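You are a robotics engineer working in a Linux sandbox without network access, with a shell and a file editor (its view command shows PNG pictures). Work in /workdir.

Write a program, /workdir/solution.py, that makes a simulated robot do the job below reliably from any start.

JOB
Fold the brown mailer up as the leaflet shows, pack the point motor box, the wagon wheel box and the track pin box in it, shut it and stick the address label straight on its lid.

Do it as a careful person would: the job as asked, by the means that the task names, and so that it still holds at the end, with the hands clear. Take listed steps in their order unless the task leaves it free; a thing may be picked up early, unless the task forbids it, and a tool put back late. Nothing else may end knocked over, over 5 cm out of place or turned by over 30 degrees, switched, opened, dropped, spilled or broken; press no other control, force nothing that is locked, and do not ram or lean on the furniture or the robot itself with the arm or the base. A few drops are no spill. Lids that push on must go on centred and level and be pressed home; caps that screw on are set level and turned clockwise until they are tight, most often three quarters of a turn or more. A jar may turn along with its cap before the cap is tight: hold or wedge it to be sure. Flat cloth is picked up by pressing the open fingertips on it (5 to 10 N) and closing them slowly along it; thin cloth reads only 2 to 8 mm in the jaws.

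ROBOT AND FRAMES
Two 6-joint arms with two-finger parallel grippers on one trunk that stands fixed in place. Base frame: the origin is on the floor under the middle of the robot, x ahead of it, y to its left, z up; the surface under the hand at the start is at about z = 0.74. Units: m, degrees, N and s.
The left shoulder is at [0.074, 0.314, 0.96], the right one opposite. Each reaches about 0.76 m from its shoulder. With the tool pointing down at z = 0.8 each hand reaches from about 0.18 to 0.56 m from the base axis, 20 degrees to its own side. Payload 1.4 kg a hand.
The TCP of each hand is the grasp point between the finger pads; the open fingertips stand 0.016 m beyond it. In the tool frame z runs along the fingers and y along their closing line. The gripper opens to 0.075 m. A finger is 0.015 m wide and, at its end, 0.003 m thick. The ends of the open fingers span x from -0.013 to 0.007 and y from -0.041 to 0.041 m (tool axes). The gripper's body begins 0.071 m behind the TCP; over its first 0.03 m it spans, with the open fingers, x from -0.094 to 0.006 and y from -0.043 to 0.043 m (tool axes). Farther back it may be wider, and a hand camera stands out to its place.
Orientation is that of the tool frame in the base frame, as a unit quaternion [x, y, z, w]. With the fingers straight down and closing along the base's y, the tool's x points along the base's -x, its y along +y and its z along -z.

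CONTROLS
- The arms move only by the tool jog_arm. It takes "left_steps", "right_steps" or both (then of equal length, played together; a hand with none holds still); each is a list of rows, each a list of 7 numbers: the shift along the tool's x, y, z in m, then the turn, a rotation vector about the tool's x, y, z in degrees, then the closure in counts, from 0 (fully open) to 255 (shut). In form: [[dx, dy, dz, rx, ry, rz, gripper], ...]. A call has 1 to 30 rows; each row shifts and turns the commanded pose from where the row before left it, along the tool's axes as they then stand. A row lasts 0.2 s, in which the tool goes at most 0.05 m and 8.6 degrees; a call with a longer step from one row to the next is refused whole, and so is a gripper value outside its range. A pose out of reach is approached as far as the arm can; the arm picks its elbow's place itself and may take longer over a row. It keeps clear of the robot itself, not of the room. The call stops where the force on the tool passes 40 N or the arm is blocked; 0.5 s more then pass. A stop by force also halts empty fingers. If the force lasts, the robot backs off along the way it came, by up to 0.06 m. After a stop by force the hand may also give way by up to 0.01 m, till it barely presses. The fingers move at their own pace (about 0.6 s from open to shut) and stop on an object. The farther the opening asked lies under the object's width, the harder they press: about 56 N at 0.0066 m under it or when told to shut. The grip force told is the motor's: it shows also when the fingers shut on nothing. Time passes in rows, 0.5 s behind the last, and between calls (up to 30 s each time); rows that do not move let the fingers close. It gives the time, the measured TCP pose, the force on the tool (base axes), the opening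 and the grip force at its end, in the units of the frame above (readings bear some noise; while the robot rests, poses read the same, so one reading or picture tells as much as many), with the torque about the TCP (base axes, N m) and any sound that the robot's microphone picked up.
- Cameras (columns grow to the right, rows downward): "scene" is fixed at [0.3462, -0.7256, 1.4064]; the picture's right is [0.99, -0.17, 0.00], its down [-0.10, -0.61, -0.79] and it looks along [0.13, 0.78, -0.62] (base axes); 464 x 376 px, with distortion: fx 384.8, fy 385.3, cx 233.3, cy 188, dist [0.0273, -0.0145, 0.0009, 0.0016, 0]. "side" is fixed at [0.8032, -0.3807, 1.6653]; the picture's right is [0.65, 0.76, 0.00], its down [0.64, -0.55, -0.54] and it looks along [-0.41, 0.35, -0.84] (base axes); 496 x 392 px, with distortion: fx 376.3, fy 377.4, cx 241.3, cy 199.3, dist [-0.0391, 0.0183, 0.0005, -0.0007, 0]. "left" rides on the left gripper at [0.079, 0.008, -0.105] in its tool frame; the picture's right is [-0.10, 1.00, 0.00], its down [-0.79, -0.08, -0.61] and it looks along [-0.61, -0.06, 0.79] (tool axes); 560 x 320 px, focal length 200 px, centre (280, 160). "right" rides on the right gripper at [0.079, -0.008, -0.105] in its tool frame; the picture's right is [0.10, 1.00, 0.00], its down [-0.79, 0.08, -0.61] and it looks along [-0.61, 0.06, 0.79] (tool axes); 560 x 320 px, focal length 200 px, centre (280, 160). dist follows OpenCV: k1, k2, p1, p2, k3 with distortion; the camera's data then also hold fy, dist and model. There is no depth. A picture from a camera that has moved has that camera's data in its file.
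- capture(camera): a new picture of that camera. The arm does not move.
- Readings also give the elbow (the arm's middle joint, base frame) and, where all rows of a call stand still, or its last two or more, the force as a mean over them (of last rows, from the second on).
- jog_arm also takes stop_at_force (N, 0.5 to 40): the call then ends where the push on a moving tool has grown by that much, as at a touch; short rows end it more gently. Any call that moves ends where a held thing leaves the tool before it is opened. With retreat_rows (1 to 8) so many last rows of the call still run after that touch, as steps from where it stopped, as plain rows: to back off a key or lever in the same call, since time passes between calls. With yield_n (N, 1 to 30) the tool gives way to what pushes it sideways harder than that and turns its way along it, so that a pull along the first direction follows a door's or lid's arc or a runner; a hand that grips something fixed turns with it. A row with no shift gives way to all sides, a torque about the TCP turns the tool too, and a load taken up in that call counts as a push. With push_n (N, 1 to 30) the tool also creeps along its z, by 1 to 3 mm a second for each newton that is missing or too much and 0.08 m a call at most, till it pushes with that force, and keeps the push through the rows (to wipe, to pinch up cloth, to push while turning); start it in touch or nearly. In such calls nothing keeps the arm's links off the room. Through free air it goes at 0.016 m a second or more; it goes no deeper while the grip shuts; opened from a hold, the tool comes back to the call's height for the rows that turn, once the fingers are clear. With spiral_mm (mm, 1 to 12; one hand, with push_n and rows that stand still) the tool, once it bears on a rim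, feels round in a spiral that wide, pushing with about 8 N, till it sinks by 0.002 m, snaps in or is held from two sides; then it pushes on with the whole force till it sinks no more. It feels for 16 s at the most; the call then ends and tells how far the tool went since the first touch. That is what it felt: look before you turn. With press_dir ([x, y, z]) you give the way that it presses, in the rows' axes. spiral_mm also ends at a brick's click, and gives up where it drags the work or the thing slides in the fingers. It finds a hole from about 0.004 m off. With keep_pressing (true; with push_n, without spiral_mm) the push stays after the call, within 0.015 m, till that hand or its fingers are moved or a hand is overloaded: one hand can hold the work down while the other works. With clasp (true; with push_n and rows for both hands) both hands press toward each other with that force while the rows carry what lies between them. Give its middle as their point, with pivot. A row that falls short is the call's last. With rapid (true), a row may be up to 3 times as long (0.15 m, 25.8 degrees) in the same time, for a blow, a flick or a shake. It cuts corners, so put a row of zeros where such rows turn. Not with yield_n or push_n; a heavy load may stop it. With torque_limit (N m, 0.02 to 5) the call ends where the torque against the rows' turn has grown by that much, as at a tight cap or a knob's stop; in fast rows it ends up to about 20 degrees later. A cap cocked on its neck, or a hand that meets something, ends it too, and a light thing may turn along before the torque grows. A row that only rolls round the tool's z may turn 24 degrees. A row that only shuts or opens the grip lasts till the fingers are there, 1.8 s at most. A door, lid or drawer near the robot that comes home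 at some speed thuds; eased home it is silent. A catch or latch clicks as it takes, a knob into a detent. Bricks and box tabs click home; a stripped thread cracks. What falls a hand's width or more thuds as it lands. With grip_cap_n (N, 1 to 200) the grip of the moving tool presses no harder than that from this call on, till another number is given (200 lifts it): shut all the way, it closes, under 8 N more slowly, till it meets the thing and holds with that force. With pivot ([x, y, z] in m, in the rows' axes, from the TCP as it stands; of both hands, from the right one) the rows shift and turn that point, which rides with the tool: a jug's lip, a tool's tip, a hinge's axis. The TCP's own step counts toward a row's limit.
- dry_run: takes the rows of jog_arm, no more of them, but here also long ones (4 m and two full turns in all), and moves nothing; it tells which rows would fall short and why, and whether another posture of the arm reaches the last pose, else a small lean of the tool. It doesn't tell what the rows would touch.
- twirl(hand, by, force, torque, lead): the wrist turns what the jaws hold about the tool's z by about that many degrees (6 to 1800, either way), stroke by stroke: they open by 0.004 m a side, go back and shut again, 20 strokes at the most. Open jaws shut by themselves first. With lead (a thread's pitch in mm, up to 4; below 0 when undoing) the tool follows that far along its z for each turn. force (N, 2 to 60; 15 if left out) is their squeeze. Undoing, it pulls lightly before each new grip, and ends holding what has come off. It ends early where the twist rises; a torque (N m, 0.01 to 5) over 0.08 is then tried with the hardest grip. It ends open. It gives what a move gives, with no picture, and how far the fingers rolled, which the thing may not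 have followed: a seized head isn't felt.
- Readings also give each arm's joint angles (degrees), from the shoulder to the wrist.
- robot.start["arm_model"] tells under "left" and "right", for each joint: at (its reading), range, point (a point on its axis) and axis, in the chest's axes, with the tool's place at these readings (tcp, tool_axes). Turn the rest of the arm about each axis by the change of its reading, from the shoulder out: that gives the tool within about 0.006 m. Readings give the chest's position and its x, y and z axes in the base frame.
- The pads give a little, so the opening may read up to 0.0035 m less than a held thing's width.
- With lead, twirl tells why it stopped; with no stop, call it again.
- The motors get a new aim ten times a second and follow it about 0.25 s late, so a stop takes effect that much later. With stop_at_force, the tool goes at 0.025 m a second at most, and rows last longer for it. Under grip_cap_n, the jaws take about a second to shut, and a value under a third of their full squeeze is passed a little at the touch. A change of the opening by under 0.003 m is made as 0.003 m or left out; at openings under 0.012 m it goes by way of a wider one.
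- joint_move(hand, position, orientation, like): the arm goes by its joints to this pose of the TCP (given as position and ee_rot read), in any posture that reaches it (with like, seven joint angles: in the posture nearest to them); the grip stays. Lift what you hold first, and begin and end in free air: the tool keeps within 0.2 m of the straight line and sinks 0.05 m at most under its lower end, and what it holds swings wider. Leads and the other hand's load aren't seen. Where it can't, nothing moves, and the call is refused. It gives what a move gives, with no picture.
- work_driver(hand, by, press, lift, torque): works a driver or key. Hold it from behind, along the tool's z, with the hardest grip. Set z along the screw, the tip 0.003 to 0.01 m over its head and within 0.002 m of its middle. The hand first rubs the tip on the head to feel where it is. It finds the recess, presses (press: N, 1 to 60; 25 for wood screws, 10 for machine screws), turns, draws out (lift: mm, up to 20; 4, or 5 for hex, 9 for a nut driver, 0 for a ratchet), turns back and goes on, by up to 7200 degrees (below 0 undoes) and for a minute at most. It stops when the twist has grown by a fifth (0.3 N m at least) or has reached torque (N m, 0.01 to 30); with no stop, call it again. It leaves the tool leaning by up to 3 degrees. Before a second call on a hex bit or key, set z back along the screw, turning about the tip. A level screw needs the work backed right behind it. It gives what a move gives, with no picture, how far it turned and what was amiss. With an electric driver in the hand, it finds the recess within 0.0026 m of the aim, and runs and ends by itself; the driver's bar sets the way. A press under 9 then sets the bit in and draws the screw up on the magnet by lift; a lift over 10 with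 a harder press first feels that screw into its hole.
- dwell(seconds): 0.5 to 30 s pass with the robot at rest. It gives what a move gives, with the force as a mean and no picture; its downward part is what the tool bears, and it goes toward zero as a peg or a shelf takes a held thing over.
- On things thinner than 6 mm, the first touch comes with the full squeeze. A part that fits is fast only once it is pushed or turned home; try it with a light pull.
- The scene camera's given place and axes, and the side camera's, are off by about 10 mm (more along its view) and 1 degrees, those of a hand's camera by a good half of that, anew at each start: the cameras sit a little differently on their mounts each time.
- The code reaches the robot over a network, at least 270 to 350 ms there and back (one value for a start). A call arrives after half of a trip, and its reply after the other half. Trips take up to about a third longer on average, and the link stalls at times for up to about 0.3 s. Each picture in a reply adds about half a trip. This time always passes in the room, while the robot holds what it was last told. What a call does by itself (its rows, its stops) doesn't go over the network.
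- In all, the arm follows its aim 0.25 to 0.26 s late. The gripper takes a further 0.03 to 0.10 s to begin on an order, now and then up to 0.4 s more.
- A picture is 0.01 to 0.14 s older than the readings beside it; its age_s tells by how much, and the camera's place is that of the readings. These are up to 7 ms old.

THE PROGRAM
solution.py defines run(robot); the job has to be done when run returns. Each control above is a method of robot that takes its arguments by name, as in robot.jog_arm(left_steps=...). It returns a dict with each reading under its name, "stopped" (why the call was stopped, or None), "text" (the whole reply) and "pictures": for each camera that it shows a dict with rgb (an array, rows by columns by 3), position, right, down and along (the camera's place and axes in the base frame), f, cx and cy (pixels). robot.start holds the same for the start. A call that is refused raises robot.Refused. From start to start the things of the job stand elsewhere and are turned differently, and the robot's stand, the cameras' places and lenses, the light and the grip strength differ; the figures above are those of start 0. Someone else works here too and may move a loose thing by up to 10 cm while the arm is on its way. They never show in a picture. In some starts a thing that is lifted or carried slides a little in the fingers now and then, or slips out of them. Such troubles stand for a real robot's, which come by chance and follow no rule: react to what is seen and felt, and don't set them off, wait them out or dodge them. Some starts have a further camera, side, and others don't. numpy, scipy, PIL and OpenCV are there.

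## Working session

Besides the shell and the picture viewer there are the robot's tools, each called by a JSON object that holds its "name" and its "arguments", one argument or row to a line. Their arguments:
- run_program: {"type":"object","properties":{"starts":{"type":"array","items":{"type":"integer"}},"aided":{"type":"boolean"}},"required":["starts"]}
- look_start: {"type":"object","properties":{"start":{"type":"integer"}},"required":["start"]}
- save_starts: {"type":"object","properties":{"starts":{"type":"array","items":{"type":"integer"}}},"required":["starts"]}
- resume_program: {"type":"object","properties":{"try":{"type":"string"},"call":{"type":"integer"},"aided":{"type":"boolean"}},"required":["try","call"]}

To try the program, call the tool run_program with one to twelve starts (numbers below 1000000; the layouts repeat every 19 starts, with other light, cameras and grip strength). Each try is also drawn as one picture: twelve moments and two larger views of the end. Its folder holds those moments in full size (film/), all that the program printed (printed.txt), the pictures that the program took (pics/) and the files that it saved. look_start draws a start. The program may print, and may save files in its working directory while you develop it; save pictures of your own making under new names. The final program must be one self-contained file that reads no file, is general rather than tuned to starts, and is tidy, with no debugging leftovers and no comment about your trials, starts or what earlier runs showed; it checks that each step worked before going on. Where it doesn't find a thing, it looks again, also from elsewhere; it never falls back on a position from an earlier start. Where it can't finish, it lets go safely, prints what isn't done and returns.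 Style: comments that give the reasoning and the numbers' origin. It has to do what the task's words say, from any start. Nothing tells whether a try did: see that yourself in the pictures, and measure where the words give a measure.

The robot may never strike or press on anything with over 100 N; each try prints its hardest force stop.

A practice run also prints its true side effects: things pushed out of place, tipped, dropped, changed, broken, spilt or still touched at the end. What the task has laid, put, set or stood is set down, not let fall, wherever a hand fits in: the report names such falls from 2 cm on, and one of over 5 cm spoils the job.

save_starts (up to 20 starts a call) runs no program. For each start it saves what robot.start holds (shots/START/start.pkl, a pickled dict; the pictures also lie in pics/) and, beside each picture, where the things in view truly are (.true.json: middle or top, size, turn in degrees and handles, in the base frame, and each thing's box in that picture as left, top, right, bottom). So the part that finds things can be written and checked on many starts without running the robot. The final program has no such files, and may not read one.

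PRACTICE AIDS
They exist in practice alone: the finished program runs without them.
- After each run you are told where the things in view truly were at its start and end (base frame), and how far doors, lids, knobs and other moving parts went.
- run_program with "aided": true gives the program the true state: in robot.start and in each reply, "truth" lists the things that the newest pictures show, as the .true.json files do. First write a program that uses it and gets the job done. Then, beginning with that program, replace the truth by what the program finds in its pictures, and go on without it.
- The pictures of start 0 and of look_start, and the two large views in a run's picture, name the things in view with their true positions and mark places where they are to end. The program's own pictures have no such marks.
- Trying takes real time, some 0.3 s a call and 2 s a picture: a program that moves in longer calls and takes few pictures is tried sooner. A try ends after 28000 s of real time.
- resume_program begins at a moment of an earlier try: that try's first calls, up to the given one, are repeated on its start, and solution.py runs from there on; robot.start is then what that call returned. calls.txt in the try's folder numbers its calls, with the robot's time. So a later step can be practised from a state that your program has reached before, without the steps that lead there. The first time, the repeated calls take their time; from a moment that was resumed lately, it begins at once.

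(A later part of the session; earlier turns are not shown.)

```bash
cd /workdir; cat src/g_tray.py
```

```text
# ---------------------------------------------------------------- folding the tray

FINGERS_ON_CARD = tuple("fingers " + name for name in PANELS)


def between_frames(start, goal):
    count = 2 + int(abs(yaw_of(goal) - yaw_of(start)) / 6)
    return [between(start, goal, t) for t in np.linspace(0, 1, count)[1:]]


def shift_mailer(job, choose, move):
    """Bring the mailer to the place that `choose` picks, by the given way of moving it."""
    def check():
        job.see()
        return np.linalg.norm(gap(job.frame, choose()) * (1, 1, 1, 1, 1, 3)) < 9

    if choose() is not job.frame:
        job.insist("moving the mailer", lambda: move(job, choose()), check)


def slide(job, goal):
    """Move the blank with a fingertip of each hand pressed on a side wall, which still lies flat."""
    rig = job.rig

    def stance(hand, x, forward, facing):
        k = SIDE[hand]
        return lambda z, frame: tool(carry(frame, (x, k * 128, z)), (forward, -12 * k), -facing * k)

    def choose(hand):
        options = [stance(hand, *choice) for choice in product((0, 25, -25, 45), (12, 0, -10, 25), (0, 40, 80, 110))]
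        return job.feasible(hand, [(s, [(s(16, m.frame), m) for m in (job.mailer, Mailer(goal, job.angles))]) for s in options], 0)

    def key(hand, z, frame=None):
        return stances[hand](z, job.frame if frame is None else frame)

    stances = {hand: choose(hand) for hand in HANDS}
    for hand in HANDS:
        job.approach(hand, lambda: key(hand, 16), 0)
        job.busy.add(hand)
    for hand in HANDS:
        rig.touch(hand, key(hand, CARD + 1), force=7)
    # The soft wrists trail by up to 30 mm and dig in or ease off as they do, so it goes in short,
    # watched steps, and each step puts the pressure right.
    for _ in range(16):
        miss = gap(job.frame, goal)
        size = max(np.linalg.norm(miss[:2]) / 22, abs(miss[5]) / 6)
        tips = {hand: carry(arm.now(), TIP) for hand, arm in job.arms.items()}
        if size < 0.16 or not all(covers(h + " outer", carry(inverse(job.frame), [tips[h]])[:, :2], -4)[0] for h in HANDS):
            break
        step = between(job.frame, goal, min(1, 1 / size)) @ inverse(job.frame)
        rig.both({hand: [pose(carry(step, tips[hand]) - tips[hand] + np.clip(arm.force[2] / 3 - 3, -2.5, 5) * UP) @ arm.true(arm.aim_q)]
                  for hand, arm in job.arms.items()}, 50, slack=20)
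        job.mailer = Mailer(between(job.frame, step @ job.frame, 0.7), job.angles)
        job.see()
    rig.both({hand: [arm.now(), raised(arm.now(), 25)] for hand, arm in job.arms.items()}, 100, slack=20)
    job.busy.clear()


class Flap:
    """A panel that is raised off the table: a frame on its crease, the side (y) that it lies to, and its width."""

    def __init__(self, job, name, hand, x, y, yaw, side, width):
        self.job, self.name, self.hand, self.side, self.width = job, name, hand, side, width
        self.on_mailer = level(x, y, yaw, 0)

    @property
    def crease(self):
        return self.job.frame @ self.on_mailer

    def key(self, out, z, lean, pitch, on):
        """The hand across the crease, leaning outward, with its point `on` so far out and up."""
        return self.crease @ fork((0, self.side * out, z), -self.side * lean, pitch, 0, on)


def nip(job, flap, pitches=(0, 7, 14), top=31.0):
    """Give a flat flap its first few degrees.

    No finger gets under card that lies on the table. So one fingertip stands hard on the crease,
    the other is squeezed against the cut edge, and the hand rocks about the first.
    """
    rig, hand, k, r = job.rig, flap.hand, flap.side, flap.width
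    arm, opening = job.arms[hand], min(r + 3, OPEN)
    outer, inner = TIP + (0, k * opening / 2, 0), TIP - (0, k * (opening / 2 + 1.5), 0)
    pitch = job.feasible(hand, [(p, [(flap.key(r, 2, a, p, outer), job.mailer) for a in (6, -top)]) for p in pitches],
                         int(opening), FINGERS_ON_CARD, spare=25)
    edge = np.array([np.interp(pitch, (0, 3), (0, 5)), 0, 0])       # pitched, the tip stands on its corner

    job.approach(hand, lambda: flap.key(r + 6, 12, 6, pitch, outer), opening)
    rig.touch(hand, flap.key(r + 6, 0, 6, pitch, outer + edge), outer + edge)
    rig.go(hand, flap.key(r + 6, 0.5, 6, pitch, outer + edge), flap.key(r - 1.5, 0.5, 6, pitch, outer + edge), speed=20, on=outer)
    stance = flap.key(r - 1, 0, np.degrees(CARD / opening), pitch, outer + edge)
    rig.go(hand, arm.pressing(stance, -8 * UP, TIP), arm.pressing(stance, -24 * UP, 0.8 * inner + 0.2 * outer), speed=25)
    for less in (6, 9, 12, 15):     # beyond about 8 N the inner tip would slip
        rig.grasp(hand, opening - less)
        if arm.squeeze > 4.5:
            break

    def rocked(angle):
        T = about(carry(stance, inner), flap.crease[:3, 0], k * angle) @ stance
        return arm.pressing(T, -np.interp(angle, (0, 14), (24, 14)) * UP, inner)

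    rig.go(hand, *map(rocked, np.linspace(0, top, 4)[1:]), speed=25, on=inner, slack=25, may_stop=True)
    rig.go(hand, rocked(0.4 * top), speed=25, on=inner, slack=25, may_stop=True)
    rig.grasp(hand, min(opening + 4, OPEN))
    here, away = arm.now(), k * flap.crease[:3, 1]
    rig.go(hand, here, pose(4 * away + 6 * UP) @ here, pose(6 * away + 25 * UP) @ here, speed=40, slack=25)
    job.see(hand, {flap.name: (-1, 20)}, least=2, doubt=1.2)


def fold_key(flap, angle, top, opening, lean, pitches):
    """The hand whose outer pad carries the flap at this angle, on the way from where it rests to `top`."""
    r = flap.width
    depth = np.clip((r * sind(flap.job.angles[flap.name]) - 1) / cosd(lean), 6, 14)
    # At first the flap's edge rests on the pad; once the flap is steeper than the finger, the tip bears on its face.
    steep = angle > 90 - lean
    out = r - np.interp(angle, (90 - lean, 110 - lean), (depth, max(depth, 13))) if steep else r
    return flap.key(out * cosd(angle) + CARD / 2 * sind(angle), out * sind(angle) + CARD / 2 * (1 - cosd(angle)),
                    np.interp(angle, (90 - lean, max(top, 100)), (lean, 0)), np.interp(angle, (15, 85), pitches),
                    TIP + (0, flap.side * opening / 2, 0 if steep else -depth))


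def fold(job, flap, top, spots, opening, force, pitches=(0, 0)):
    """Get a finger under a flap that stands off the table, and bend it over to `top`; the other hand holds the blank down."""
    rig, hand, k, arm = job.rig, flap.hand, flap.side, job.arms[flap.hand]
    pad, rest = TIP + (0, k * opening / 2, 0), job.angles[flap.name]
    angles = np.linspace(max(rest, np.degrees(5.8 / flap.width)), top, 2 + int((top - rest) / 14))

    def outside(lean, out, up):
        return pose(k * out * flap.crease[:3, 1] + up * UP) @ fold_key(flap, angles[0], top, opening, lean, pitches)

    def pushed(angle, force):
        """Low down, 1.5 N more keep the pad against the edge, which it lifts by friction."""
        push = (0, -k * (force * sind(angle) + 1.5 * cosd(angle) * (angle < 60)), force * cosd(angle))
        return arm.pressing(key(angle), flap.crease[:3, :3] @ push, pad)

    def key(angle):
        return fold_key(flap, angle, top, opening, lean, pitches)

    pitches = job.feasible(hand, [(p, [(fold_key(flap, top, top, opening, 28, p), job.mailer.folded({flap.name: top}))])
                                  for p in np.add.outer((0, 8, 16), pitches)], opening, FINGERS_ON_CARD)
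    lean = job.feasible(hand, [(a, [(outside(a, 14, 0), job.mailer)]) for a in (28, 24, 20, 15)], opening, FINGERS_ON_CARD)
    job.hold(other_hand(hand), spots, 23, [key(a) for a in angles[::-3]], [{flap.name: a} for a in angles[::-3]])
    job.approach(hand, lambda: outside(lean, 14, 12), opening)
    rig.go(hand, outside(lean, 10, 0), speed=50, on=pad)
    rig.settle(hand)
    rig.go(hand, outside(lean, -1.5, 0), speed=50, on=pad)
    rig.go(hand, *(pushed(a, force * min(1, 0.5 + (a - rest) / 60)) for a in angles[1:]), speed=60, on=pad)
    if top > 130:       # now a degree is a mm, so the blank's slip and the wrist's give are taken out
        job.expect({flap.name: top - 8})
        job.see(other_hand(hand))
        for _ in range(3):
            rig.go(hand, pose(carry(key(top), pad) - carry(arm.now(), pad)) @ arm.true(arm.aim_q), speed=30, on=pad)
    rig.go(hand, *(pushed(a, 0) for a in np.linspace(top, kept(top) - 15, 5)), speed=80, on=pad)
    job.expect({flap.name: kept(top)})
    rig.go(hand, pose(5 * k * flap.crease[:3, 1] + 40 * UP) @ arm.true(arm.aim_q), slack=20)
    job.lift(other_hand(hand))


def kept(peak):
    """The angle that this card keeps after a crease has been bent to `peak`; the rest springs back."""
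    return 0.6 * (peak - 12)


def stand_up(job, flap, wanted, least, others=(), **how):
    """Nip and overbend a flat flap until it stands by itself at about the wanted angle."""
    name, tops = flap.name, [10 + wanted / 0.6]

    def act():
        if job.angles[name] < 4:
            nip(job, flap)
        if job.angles[name] > wanted - 25:     # it has fallen short; it must not go too far either
            tops.append(min(tops[-1] + min((wanted - job.angles[name]) / 0.6, 7), 172))
        if job.angles[name] >= 4:
            fold(job, flap, tops[-1], **how)

    def check():
        job.see(flap.hand, {name: (0, 106), **dict.fromkeys(others, (-50, 6))}, least=3 if others else 2, doubt=2.5)
        return job.angles[name] >= least

    job.insist(f"folding the {name} panel", act, check, 6)


def ear_flap(job, hand):
    return Flap(job, hand + " back ear", hand, 87, SIDE[hand] * EAR_Y, 0, SIDE[hand], 52.1)


def ear_key(job, back, pitch, at=(95, 36)):
    """The right hand on the upright right back ear, by which the back wall is turned."""
    ear = unfold({"back": back, "right back ear": 90})["right back ear"]
    return job.frame @ fork(carry(ear, (at[0], -EAR_Y - at[1], CARD / 2)), 0, pitch, 0, (3, 0, 7))


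def stroke(job, peak, at=(95, 36), pitches=range(55, 20, -3)):
    """Pinch the ear and pitch the hand with it: the grip is rigid, so the wall turns and the floor stays down.

    The wall gets as near to `peak` as the hand's pitch allows. Returns the poses by the wall's angle, and that angle.
    """
    rig, start = job.rig, job.angles["back"]

    def pitch(angle, choices):
        options = [(p, [(withdrawn(ear_key(job, angle, p, at), d), job.mailer.folded({"back": angle})) for d in (0, 10)]) for p in choices]
        return job.feasible("right", options, 10, ("fingers right back ear", "fingers back", "fingers right outer"), 5, 0)

    last = pitch(peak, pitches)
    first = pitch(start, np.arange(max(last - peak + start, -24), 30, 3))
    peak = min(peak, start + last - first)

    def key(angle):
        return ear_key(job, angle, first + angle - start, at)

    job.approach("right", lambda: withdrawn(key(start), 35), 22, ranges={"back": (start - 6, start + 6)} if start else {})
    start = job.angles["back"]
    rig.go("right", key(start))
    rig.settle("right")
    rig.pinch("right", 0.8, 4.5)
    job.busy.add("right")
    rig.go("right", *(raised(key(a), -1) for a in np.linspace(start, peak, 8)[1:]), speed=50)
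    job.expect({"back": peak})
    return key, peak


def raise_back(job):
    """Bend the back wall until it rests at over 33 degrees: less, and the lid's weight would tip the blank."""
    peaks = [0]

    def act():
        if job.angles["back"] > 20 and job.frame[0, 3] < 325:      # the raised lid now clears the leaflet
            shift_mailer(job, lambda: job.station((345, 0, 0), (10, 50, 7)), slide)
        key, peak = stroke(job, 97)
        peaks.append(peak)
        rest = 24 + 0.48 * (peak - 59)      # less than card keeps, for the lid hangs on it
        job.rig.go("right", *(raised(key(a), -1) for a in np.linspace(peak, rest, 5)[1:]), speed=50)
        job.expect({"back": rest})
        job.release("right", 16, 35)

    def check():
        job.see("right", {"back": (0, 48)}, least=2, doubt=1)
        return job.angles["back"] > (33 if peaks[-1] > 94 else 38)

    job.insist("raising the back wall", act, check, 6)


def raise_front(job):
    """First up, with the floor held down close to the crease; then over, with the holding hand out of the wall's way."""
    hand = "left" if job.frame[1, 3] > -5 else "right"
    k, how = SIDE[hand], {"opening": 30, "force": 4, "pitches": (10, 40)}
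    stand_up(job, Flap(job, "front", hand, -HALF_X, 35 * k, -90 * k, -k, 72.6), 55, 35,
             spots=[(x, -k * y) for y in (35, 50) for x in (-15, -5, 5)], **how)
    stand_up(job, Flap(job, "front", hand, -HALF_X, -20 * k, -90 * k, -k, 72.6), 88.5, 86.5, [h + " front ear" for h in HANDS],
             spots=[(x, -k * y) for y in (110, 130) for x in (25, 10, 40)], **how)


def front_ear_key(job, hand, angle, out=37.0):
    """From above on a front ear, with the camera toward its crease, so that the last joint turns it."""
    k = SIDE[hand]
    ear = job.mailer.folded({hand + " front ear": angle}).panel(hand + " front ear")
    return ear @ astride((-HALF_X - 47, k * (EAR_Y + out), CARD / 2), (1, 0, 0), (0, -k, 0))


def turn_front_ear(job, hand):
    rig, name, k = job.rig, hand + " front ear", SIDE[hand]

    def key(angle):
        return front_ear_key(job, hand, angle)

    def act():
        # The wrist does not turn as far back as the ear stands, so the closing jaws first gather the ear in.
        options = [(a, [(key(a), job.mailer)]) for a in max(job.angles[name], 0) + np.arange(0, 45, 4)]
        first, top = 4 + job.feasible(hand, options, 12, FINGERS_ON_CARD), 162

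        def over():
            return pose(carry(front_ear_key(job, hand, job.angles[name], 34), TIP) - carry(key(first), TIP)) @ key(first)

        job.hold(other_hand(hand), [(0, -k * 130), (20, -k * 140)], 16, [key(a) for a in (first, 60, 110, 140, top)])
        job.approach(hand, lambda: withdrawn(over(), 45), 50, ranges={name: (job.angles[name] - 20, job.angles[name] + 20)}, doubt=4)
        rig.go(hand, over(), (key(first), 12), speed=50)
        rig.pinch(hand, 0.8, 4.5)
        rig.go(hand, *map(key, np.linspace(first, top, 13)[1:]))
        rig.wait(1)
        rig.go(hand, *map(key, np.linspace(top, 90, 7)[1:]))
        job.expect({name: 90})
        job.release(hand)
        job.lift(other_hand(hand))

    def check():
        job.see(hand, {"front": (76, 100), name: (-50, 110)}, least=2)
        return job.angles[name] > 82

    job.insist(f"turning the {name} in", act, check)


def drag(job, goal):
    """Move the mailer by its upright front wall."""
    def key():
        return job.mailer.panel("front") @ astride((-HALF_X - 48, 24, CARD / 2), (1, 0, 0), (0, 1, 0))

    job.approach("left", lambda: withdrawn(key(), 45), 30)
    job.rig.go("left", key())
    job.rig.pinch("left", 0.8, 4.5)
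    carry_along(job, "left", key, goal)
    job.release("left", 20)


def carry_along(job, hand, key, goal):
    keys = []
    for frame in between_frames(job.frame, goal):
        job.mailer = Mailer(frame, job.angles)
        keys.append(key())
    job.rig.go(hand, *keys, speed=70)
    job.rig.settle(hand, 1.5)


def fold_ends(job):
    """Front and back walls up and the four ears in."""
    nips = [(ear_flap(job, hand).key(58, 0, 28, 0, TIP + (0, k * 27, 0)), 55) for hand, k in SIDE.items()]
    nips = [(inverse(job.frame) @ T, w) for T, w in nips]
    shift_mailer(job, lambda: job.station((345, 0, 0), (18, 40, 7), hands=nips), slide)
    for hand, k in SIDE.items():
        stand_up(job, ear_flap(job, hand), 90, 82, spots=[(90, -k * 45), (40, -k * 50), (30, -k * 125)], opening=50, force=2)
    yield "ears"
    raise_back(job)
    shift_mailer(job, lambda: job.station((430, 0, 0), (12, 45, 7), [{"back": 33}], front=138), slide)
    yield "back"
    raise_front(job)
    yield "front"
    for hand in HANDS:
        turn_front_ear(job, hand)
    yield "twisted"
```

```bash
cd /workdir; cat src/h_sides.py; cat h.py; cat dr.py
```

```text
# ---------------------------------------------------------------- the double side walls

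def side_angles(hand, outer, roll):
    """A side wall with its outer leaf at `outer`, and its two upper creases bent by `roll` in all."""
    return {hand + " outer": outer, hand + " top": roll / 2, hand + " inner": roll / 2}


def on_leaf(hand, angles, x, r, z=0.0):
    """A point of a side wall's inner leaf, r from its crease and z over its underside, in the mailer's frame."""
    return carry(unfold(angles)[hand + " inner"], (x, SIDE[hand] * (HALF_Y + WALL + STRIP + r), z))


def leaf_flap(job, hand):
    """The inner leaf is taken near its front end, where the hand's body clears the upright lid."""
    return Flap(job, hand + " inner", hand, -36, SIDE[hand] * (HALF_Y + WALL + STRIP), 0, SIDE[hand], INNER)


def scoop_key(hand, point, depth=0.0):
    """The hand, 30 mm open and leaning outward, with its outer pad so deep under a point of the mailer's frame."""
    k = SIDE[hand]
    return fork(point, -32 * k, 0, 0, TIP + (0, 15 * k, -depth))


def lift_side(job, hand, x=-15):
    """Scoop the nipped leaf up, pinch it and stand the whole wall up once, so that a finger will get behind it."""
    rig, k = job.rig, SIDE[hand]
    edge = on_leaf(hand, job.angles, x, INNER)

    def beside(out, up=0):
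        return job.frame @ scoop_key(hand, (x, edge[1] + k * out, max(edge[2] - 10, 1.5) + up))

    def held(outer, roll, pitch=24):
        point = on_leaf(hand, side_angles(hand, outer, roll), x, INNER - 20, CARD / 2)
        return job.frame @ fork(point, -k * (90 - outer - roll), pitch)

    job.approach(hand, lambda: beside(13, 12), 30)
    rig.go(hand, beside(9), speed=50)
    rig.settle(hand)
    way = [(on_leaf(hand, side_angles(hand, outer, roll), x, INNER), depth) for outer, roll, depth in ((0, 16, 9), (3, 26, 11), (6, 38, 15))]
    rig.go(hand, beside(-5), *(job.frame @ scoop_key(hand, *step) for step in way if step[0][2] > edge[2]), held(10, 48, 0), speed=50)
    rig.grasp(hand, 0)
    rig.go(hand, held(20, 42, 5), held(40, 30, 12), held(60, 24), held(75, 20), held(90, 16), speed=70, slack=15)
    rig.go(hand, held(75, 18), held(60, 20), held(48, 22), speed=80)
    job.expect(side_angles(hand, 42, 21))
    job.release(hand, 25, 35)
    job.see(hand, {hand + " outer": (0, 60), hand + " top": (0, 30)}, least=2)


# The inner fingertip's way as it rolls a side wall in: the outer leaf's angle, the roll, the hand's
# lean outward, and how far from its crease the inner leaf is pushed.
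ROLL = ((27, 14, 48, 30), (45, 20, 50, 26), (65, 22, 50, 26), (85, 25, 50, 30), (90, 30, 50, 45), (90, 35, 48, 58),
        (90, 55, 38, 62), (90, 75, 26, 64), (90, 95, 16, 65), (90, 115, 12, 66), (90, 135, 8, 66), (90, 150, 4, 66),
        (90, 165, 0, 64), (90, 173, 0, 61), (90, 180, 0, 59))


def roll_key(hand, outer, roll, lean, r):
    """Pose and opening; toward the end the outer finger backs the outer leaf, so that the jaws' forces cancel."""
    k = SIDE[hand]
    point = on_leaf(hand, side_angles(hand, outer, roll), -13, r, -1 if roll > 60 else -3)
    opening = min(OPEN, (95.5 - k * point[1]) / cosd(lean)) if roll > 80 else np.interp(outer, (27, 65), (45, OPEN))
    return fork(point, -k * lean, 25, 0, TIP - (0, k * opening / 2, 0)), opening


def roll_side(job, hand):
    rig = job.rig

    def key(step, out=0):
        T, opening = roll_key(hand, *step)
        return job.frame @ pose((0, SIDE[hand] * out, 0)) @ T, opening

    job.approach(hand, lambda: key(ROLL[0], 25)[0], 45)
    rig.go(hand, *map(key, ROLL[:10]), speed=60)
    job.expect(side_angles(hand, 90, 115))
    rig.go(hand, *map(key, ROLL[10:12]), speed=50)
    rig.go(hand, *map(key, ROLL[12:]), speed=20)
    rig.grasp(hand, 7, may_stop=True)
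    job.expect(side_angles(hand, 90, 180))
    rig.grasp(hand, 18, may_stop=True)


def wall_key(job, hand, z=40, x=-13, pitch=25, on=TIP):
    """Astride a finished side wall."""
    return job.frame @ fork((x, SIDE[hand] * 89.9, z), 0, pitch, 0, on)


def straddle(job, hand, key):
    """Bring the open jaws down astride a side wall, unless they are there already."""
    if np.linalg.norm((carry(job.arms[hand].now(), TIP) - carry(key(), TIP)) * (0.1, 1, 0.1)) > 7:
        job.approach(hand, lambda: raised(key(), 775 + 60 - carry(key(), TIP)[2]), 22)
    job.rig.go(hand, (key(), 18))
    job.rig.settle(hand)


def grip_wall(job, hand):
    straddle(job, hand, lambda: wall_key(job, hand))
    job.rig.pinch(hand, 5, 13)
    job.busy.add(hand)


def leave_wall(job, hand):
    job.rig.grasp(hand, 20, may_stop=True)
    job.rig.go(hand, wall_key(job, hand, 100), slack=20)
    job.busy.discard(hand)


def move_tray(job, goal):
    grip_wall(job, "left")
    carry_along(job, "left", lambda: wall_key(job, "left"), goal)
    leave_wall(job, "left")


def hold_back_up(job):
    """Hold the back wall upright to within a degree or so: leaning in, it would bar the inner leaves' way."""
    key, angle = stroke(job, 91, (110, 28), (49, 46, 52, 55, 43))
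    for _ in range(3):
        job.see(ranges={"back": (70, 97)}, least=2, doubt=0.8)
        if abs(job.angles["back"] - 89.7) < 1:
            break
        angle += np.clip(89.7 - job.angles["back"], -8, 8)
        job.rig.go("right", raised(key(angle), -1), speed=30, slack=15)
    if abs(job.angles["back"] - 89.7) > 3:
        raise Trouble("the back wall does not stand upright")


def fold_side(job, hand, steady):
    """Roll a side wall in over the ears; `steady` has the other hand take its hold."""
    outer, top, inner = side_angles(hand, 0, 0)

    def act():
        if other_hand(hand) not in job.busy:
            steady()
        if job.angles[outer] + job.angles[top] + job.angles[inner] < 5:
            nip(job, leaf_flap(job, hand))
        if job.angles[outer] < 28 and job.angles[top] + job.angles[inner] >= 5:
            lift_side(job, hand)
        if job.angles[outer] >= 28:
            roll_side(job, hand)

    def check():
        held = "right" in job.busy or hand == "right"
        job.see(hand, {**({} if held else {"back": (28, 94)}), outer: (0, 94), top: (0, 96)}, least=2)
        return job.angles[outer] > 84 and job.angles[top] > 80

    job.insist(f"rolling the {hand} side wall in", act, check)
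    job.expect(side_angles(hand, 90, 180))


def seat_wall(job, hand):
    """Press a side wall down with the palm, which lies between the open fingers, until its tabs are home in the floor."""
    def key(z):
        return wall_key(job, hand, z, 22, 40, TIP + (3, 0, 16))

    def act():
        straddle(job, hand, lambda: key(22))
        job.rig.go(hand, key(4), speed=30)
        job.rig.bear(hand, 21)
        job.rig.go(hand, key(25), key(90))

    def check():
        job.see(hand, {hand + " top": (40, 96)}, least=2)
        return job.angles[hand + " top"] > 82

    job.insist(f"pressing the {hand} side wall home", act, check, 2)
    job.expect(side_angles(hand, 90, 180))


def side_station(job, hand, y):
    """Close to the robot, where a hand can lean outward, and with room beside the wall for it."""
    k = SIDE[hand]
    hands = [(scoop_key(hand, (-15, 257 * k, 1.5)), 30), (pose((0, 25 * k, 0)) @ roll_key(hand, *ROLL[0])[0], 45)]
    return job.station((352, y, 0), (14, 40, 5), [{"back": 90}], hands)


def fold_sides(job):
    def hold_back():
        shift_mailer(job, lambda: side_station(job, "left", -10), drag)
        hold_back_up(job)

    def hold_left():
        grip_wall(job, "left")
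        if "right" in job.busy:
            job.release("right")
        job.park("right")
        carry_along(job, "left", lambda: wall_key(job, "left"), side_station(job, "right", 10))

    fold_side(job, "left", hold_back)
    yield "left"
    hold_left()
    fold_side(job, "right", hold_left)
    yield "right"
    if "left" in job.busy:
        leave_wall(job, "left")
    for hand in ("right", "left"):
        seat_wall(job, hand)
    yield "tray"
"""dev harness for the real program"""
import glob, pickle, time, os, sys, traceback, types, copyreg, json
lib=types.ModuleType('lib'); sys.modules['lib']=lib
_src=os.path.join(os.getcwd(),'src') if os.path.isdir('src') else '/workdir/src'
for _f in sorted(glob.glob(_src+'/*.py')): exec(compile(open(_f).read(),_f,'exec'),lib.__dict__)
from lib import *
np.set_printoptions(precision=1,suppress=True,linewidth=200)
TN={'front wall':'front','back wall':'back','lid':'lid','tuck flap':'tuck','tuck':'tuck','lid tuck':'tuck'}
for _h in HANDS: TN.update({f'{_h} front ear':f'{_h} front ear',f'{_h} back ear':f'{_h} back ear',f'{_h} outer wall':f'{_h} outer',f'{_h} wall top':f'{_h} top',f'{_h} inner wall':f'{_h} inner',f'{_h} lid wing':f'{_h} wing'})
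short=lambda n:''.join(w[0] for w in n.split()[:-1]).upper()+n.split()[-1]
def tight(r,lim=12): return ' '.join(f'{k}={v:.0f}' for k,v in sorted(r.items(),key=lambda x:x[1]) if v<lim).replace('fingers ','f:')
def _vstate(v):
    d={k:x for k,x in v.__dict__.items() if k not in('smooth','even','red','blue','light','dbg')}
    d['rgb']=cv2.imencode('.png',v.rgb)[1]; d['hidden']=cv2.imencode('.png',v.hidden)[1]; return d
def _vset(v,d):
    v.__dict__.update(d); v.rgb=cv2.imdecode(v.rgb,1); v.hidden=cv2.imdecode(v.hidden,0); v.smooth=cv2.GaussianBlur(v.rgb.astype(np.float32),(0,0),0.7); v.balance(v.grey)
View.__getstate__=_vstate; View.__setstate__=_vset
def _tset(t,d):
    b,*r=other_things(); t.__dict__.update({x.name:x for x in b+r}[d['name']].__dict__); t.__dict__.update(d)
Thing.__getstate__=lambda t:{k:x for k,x in t.__dict__.items() if k not in('likeness','template','solid','region','yaws')}; Thing.__setstate__=_tset
Rig.__getstate__=lambda r:{k:x for k,x in r.__dict__.items() if k not in('robot',)}|{'reply':{k:x for k,x in r.reply.items() if k not in('pictures','truth')}}
class Rec:
    def __init__(s,robot,n=0):
        s.r=robot; s.start=robot.start; s.Refused=robot.Refused; s.f=open('log.txt','w'); s.n=n; s.T={}; s.vf=open('views.pkl','wb'); s.t0=time.time(); s.eat(robot.start)
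    def eat(s,r):
        for t in r.get('truth',[]): s.T[t['name'].replace('brown mailer ','')]=dict(t,n=s.n)
    def __getattr__(s,n):
        if n.startswith('__'): raise AttributeError(n)
        def f(**k):
            r=getattr(s.r,n)(**k); s.n+=1
            if n=='capture': s.eat(r)
            if r.get('stopped'): s.p('   STOP',s.n,r['stopped'][:110])
            for key in r:
                if 'sound' in key or 'hear' in key or 'reach' in key: s.p('   NOTE',s.n,key[:30],str(r[key])[:80]); open('notes.txt','a').write(r['text']+'\n')
            return r
        return f
    def p(s,*a): print(*[round(float(x),1) if isinstance(x,(float,np.floating)) else x for x in a],file=s.f,flush=True)
    def true_angles(s,since=-1): return {TN[n]:t['now'] for n,t in s.T.items() if 'now' in t and t['n']>since and n in TN}
    def true_frame(s,n='brown mailer',a=90):
        m=s.T.get(n); return m and level(m['centre'][0]*1000,m['centre'][1]*1000,m['yaw']+a,TABLE if n=='brown mailer' else m['centre'][2]*1000)
B=None
def log(*a): B.p(*a) if B else print(*a)
lib.log=log; lib.B_LOG=lambda *a: B and a[1]<10 and log(*a)
_look=Rig.look
def look(rig,c):
    v=_look(rig,c); v.grey=rig.greys[c]
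    if B: v.n=B.n; pickle.dump(('view',B.n,v,B.T),B.vf); B.vf.flush()
    return v
Rig.look=look
_see=Job.see
def see(job,first=None,ranges=None,*a,**k):
    creases=ranges or {}
    if not B: return _see(job,first,creases,*a,**k)
    n=B.n; pickle.dump(('see',n,job.mailer,(first,creases,a,k)),B.vf); who=sys._getframe(1).f_code.co_name; F0=job.frame
    try: f=_see(job,first,creases,*a,**k)
    except Trouble: log(f'[{B.n}] {who} LOST',{short(c):round(x) for c,x in B.true_angles(n).items() if abs(x-job.angles[c])>5}); raise
    A=B.true_angles(n); F=B.true_frame(); d=gap(F0,job.frame)[[0,1,5]]
    out=' '.join(f"{short(c)}={job.angles[c]:.0f}"+(f"/{A[c]:.0f}" if c in A else '') for c in CREASES if c in creases or c in A and abs(A[c]-job.angles[c])>5)
    if who in('approach','slide') and not creases and not out and abs(d).max()<(5 if who=='approach' else 12) and f.share>.65 and B.T['brown mailer']['tilt']<2: return f
    log(f'[{B.n}] {who} {B.n-n}v {f.share:.2f}/{f.met}','moved%s'%d if abs(d).max()>2.5 else '','e%s'%gap(F,job.frame)[[0,1,5]].round() if F is not None else '',('TILT%s'%B.T['brown mailer']['tilt'] if F is not None and B.T['brown mailer']['tilt']>1 else ''),out)
    return f
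Job.see=see
def check(job,tag):
    pickle.dump((B.n,job,B.T),open(f'ck_{tag}.pkl','wb')); log('CHECK',tag,B.n,f'{time.time()-B.t0:.0f}s cpu{time.process_time():.0f}',job.frame[:2,3].round(),round(yaw_of(job.frame)))
def runner(robot,body,ck=None):
    global B,JOB
    B=Rec(robot)
    if ck: B.n,job,B.T=pickle.load(open(ck,'rb')); job.rig.robot=B
    else: job=Job(B)
    JOB=job
    try:
        for tag in body(job) or (): check(job,tag)
    except Exception: log(traceback.format_exc()[-900:])
    finally: pickle.dump((B.n,job,B.T),open('ck_last.pkl','wb'))
def records(d):
    f=open(d+'/views.pkl','rb')
    while True:
        try: yield pickle.load(f)
        except EOFError: return
def bright(v,k=1): return cv2.resize((255*(v.rgb/255.)**0.75).astype(np.uint8),None,fx=k,fy=k,interpolation=cv2.INTER_CUBIC)
def sheet(ims,cols=2,path='/workdir/v/a.png'):
    H,W=max(i.shape[0] for i in ims),max(i.shape[1] for i in ims); ims=[np.pad(i,((0,H-i.shape[0]),(0,W-i.shape[1]),(0,0))) for i in ims]
    while len(ims)%cols: ims.append(0*ims[0])
    cv2.imwrite(path,np.vstack([np.hstack(ims[i:i+cols]) for i in range(0,len(ims),cols)])[...,::-1])
def dbg(v,k=1):
    im=bright(v,k)
    if hasattr(v,'dbg'):
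      for t,o,ok,uv,n in zip(*v.dbg): cv2.circle(im,tuple(int(c) for c in (uv+n*o*ok+.5)*k),1 if k>1 else 0,[(0,255,255),(0,255,0),(255,0,255)][t] if ok and abs(o)<1 else (255,0,0),-1)
    return im[::-1,::-1] if v.hand else im
def tframe(T,n='brown mailer',a=90):
    m=T[n]; return level(m['centre'][0]*1000,m['centre'][1]*1000,m['yaw']+a,TABLE if n=='brown mailer' else m['centre'][2]*1000)
lib.print=lambda *a: log('  !!',*a)
SPY=set()
_play=Rig.play
def play(rig,paths,*a,**k):
    r=_play(rig,paths,*a,**k); f=sys._getframe(1)
    while f.f_code.co_filename.endswith(('b_arm.py','h.py')):
        if f.f_code.co_name in('settle','bear'): return r
        f=f.f_back
    if B and f.f_code.co_qualname.split('.<')[0] in SPY:
        h=next(iter(paths)); arm=rig.arms[h]; n=B.n; rig.look(h); A=B.true_angles(n); ch={c:x for c,x in A.items() if abs(x-LAST.get(c,0))>1.5}; LAST.update(ch)
        log(f'     {n} L{f.f_lineno} {h[0]}',carry(inverse(JOB.frame)@arm.now(),TIP).round(),arm.force.round(),f'w{arm.opening:.0f} g{arm.squeeze:.0f}',' '.join(f'{short(c)}={x:.0f}' for c,x in ch.items()),slid())
    return r
LAST={}; Rig.play=play
def slid():
    F=B.true_frame(); d=gap(LAST.setdefault('F',F),F)[[0,1,5]]; t=B.T['brown mailer']['tilt']
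    if abs(d).max()>1.5: LAST['F']=F; return f'slid{d.round()}'+(f' tilt{t}' if t>1 else '')
    return f'tilt{t}' if t>1 else ''
SPLIT={}
_go=Rig.go
def go(rig,h,*keys,**k):
    f=sys._getframe(1); n=SPLIT.get(f.f_code.co_name,99)
    for i in range(0,len(keys),n): r=_go(rig,h,*keys[i:i+n],**k)
    return r
Rig.go=go
_touch=Rig.touch
def touch(rig,h,*a,**k):
    e=_touch(rig,h,*a,**k)
    if abs(e)>5: log('   touch',h,e,rig.arms[h].force.round())
    return e
Rig.touch=touch
class DryRobot:
    class Refused(Exception): pass
def dry(s,body,d=None,lim=6):
    """kinematic dry run from a calibrated job"""
    job=pickle.load(open(d,'rb'))[1] if d else layout(s); rig=job.rig; rig.robot=DryRobot; rig.robot.start=pickle.load(open(f'/workdir/shots/{s%19}/start.pkl','rb')); worst={}
    def fake(paths,*a,**k):
        f=sys._getframe(1)
        while f.f_code.co_filename.endswith(('b_arm.py','/h.py')): f=f.f_back
        for i in range(max(map(len,paths.values()))):
            for h,p in paths.items():
                a=rig.arms[h]; a.q,a.grip=p[min(i,len(p)-1)]; a.aim_q=a.q; a.opening=a.grip; a.command=a.read=a.chain(a.q)[0]; a.force=np.zeros(3); a.squeeze=9
            if i%2==0:
              for h in paths:
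                for n,v in job.room(h,rig.arms[h].q,rig.arms[h].grip).items():
                    if n!='fingers table' and n not in FINGERS_ON_CARD and v<lim and not(n in PANELS and h in job.busy and f.f_code.co_qualname.split('.')[0] in('raise_back','slide')): key=f.f_code.co_qualname.split('.<')[0]+':'+h[0]+':'+n; worst[key]=min(v,worst.get(key,99))
    def fsee(first=None,ranges=None,**k):
        creases=ranges or {}
        if sys._getframe(1).f_code.co_name=='slide': L=sys._getframe(1).f_locals; job.mailer=Mailer(L['step']@L['F0'] if 0 else between(job.frame,L['step']@job.frame,.3),job.angles)
        if sys._getframe(1).f_code.co_name=='nip': job.expect({c:8 for c in creases})
        if 'left front ear' in creases and 'right front ear' in creases and job.angles['front']>80: job.expect({'left front ear':-30,'right front ear':-30})
    rig.play=fake; rig.wait=rig.bear=lambda *a,**k:None; rig.touch=lambda h,T,*a,**k:rig.go(h,T); rig.pinch=lambda h,*a:rig.grasp(h,0); job.see=fsee; out=[]
    try:
        for tag in body(job): out.append(f'{tag}({job.frame[0,3]:.0f},{job.frame[1,3]:.0f},{yaw_of(job.frame):.0f})')
    except Exception as e: out.append(traceback.format_exc()[-400:] if not isinstance(e,Defeat) else 'DEFEAT '+str(e))
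    print(s,' '.join(out),'|',tight(worst,lim),flush=True); return job
def layout(s):
    import lay2; return lay2.make(s)
import os; os.environ['OPENBLAS_NUM_THREADS']='1'
from h import *
import multiprocessing as mp
ENDS={'front':89,'back':37,**{f'{h} {e} ear':90 for h in HANDS for e in('front','back')}}
TRAY={**ENDS,'back':90,**side_angles('left',90,180),**side_angles('right',90,180)}
def f(s):
    def body(job):
        first=sys.argv[1].split(',')[0]
        if first!='fold_ends':
            job.expect(ENDS if first=='fold_sides' else TRAY); job.mailer=Mailer(job.station((430,0,0),(12,45,7),front=138) if first=='fold_sides' else job.station((360,0,0),(12,45,7)),job.angles)
            if first in('close','stick_label'):
                for b in job.boxes: b.frame=None
            if first=='stick_label': job.expect({'lid':90,'tuck':90,'left wing':90,'right wing':90}); job.mailer=Mailer(job.station((468,-10,0),(12,45,7)),job.angles)
        for n in sys.argv[1].split(','): yield from getattr(lib,n)(job)
    dry(s,body)
if __name__=='__main__': mp.Pool(2).map(f,[int(x) for x in sys.argv[2:]] or range(19),1)
```

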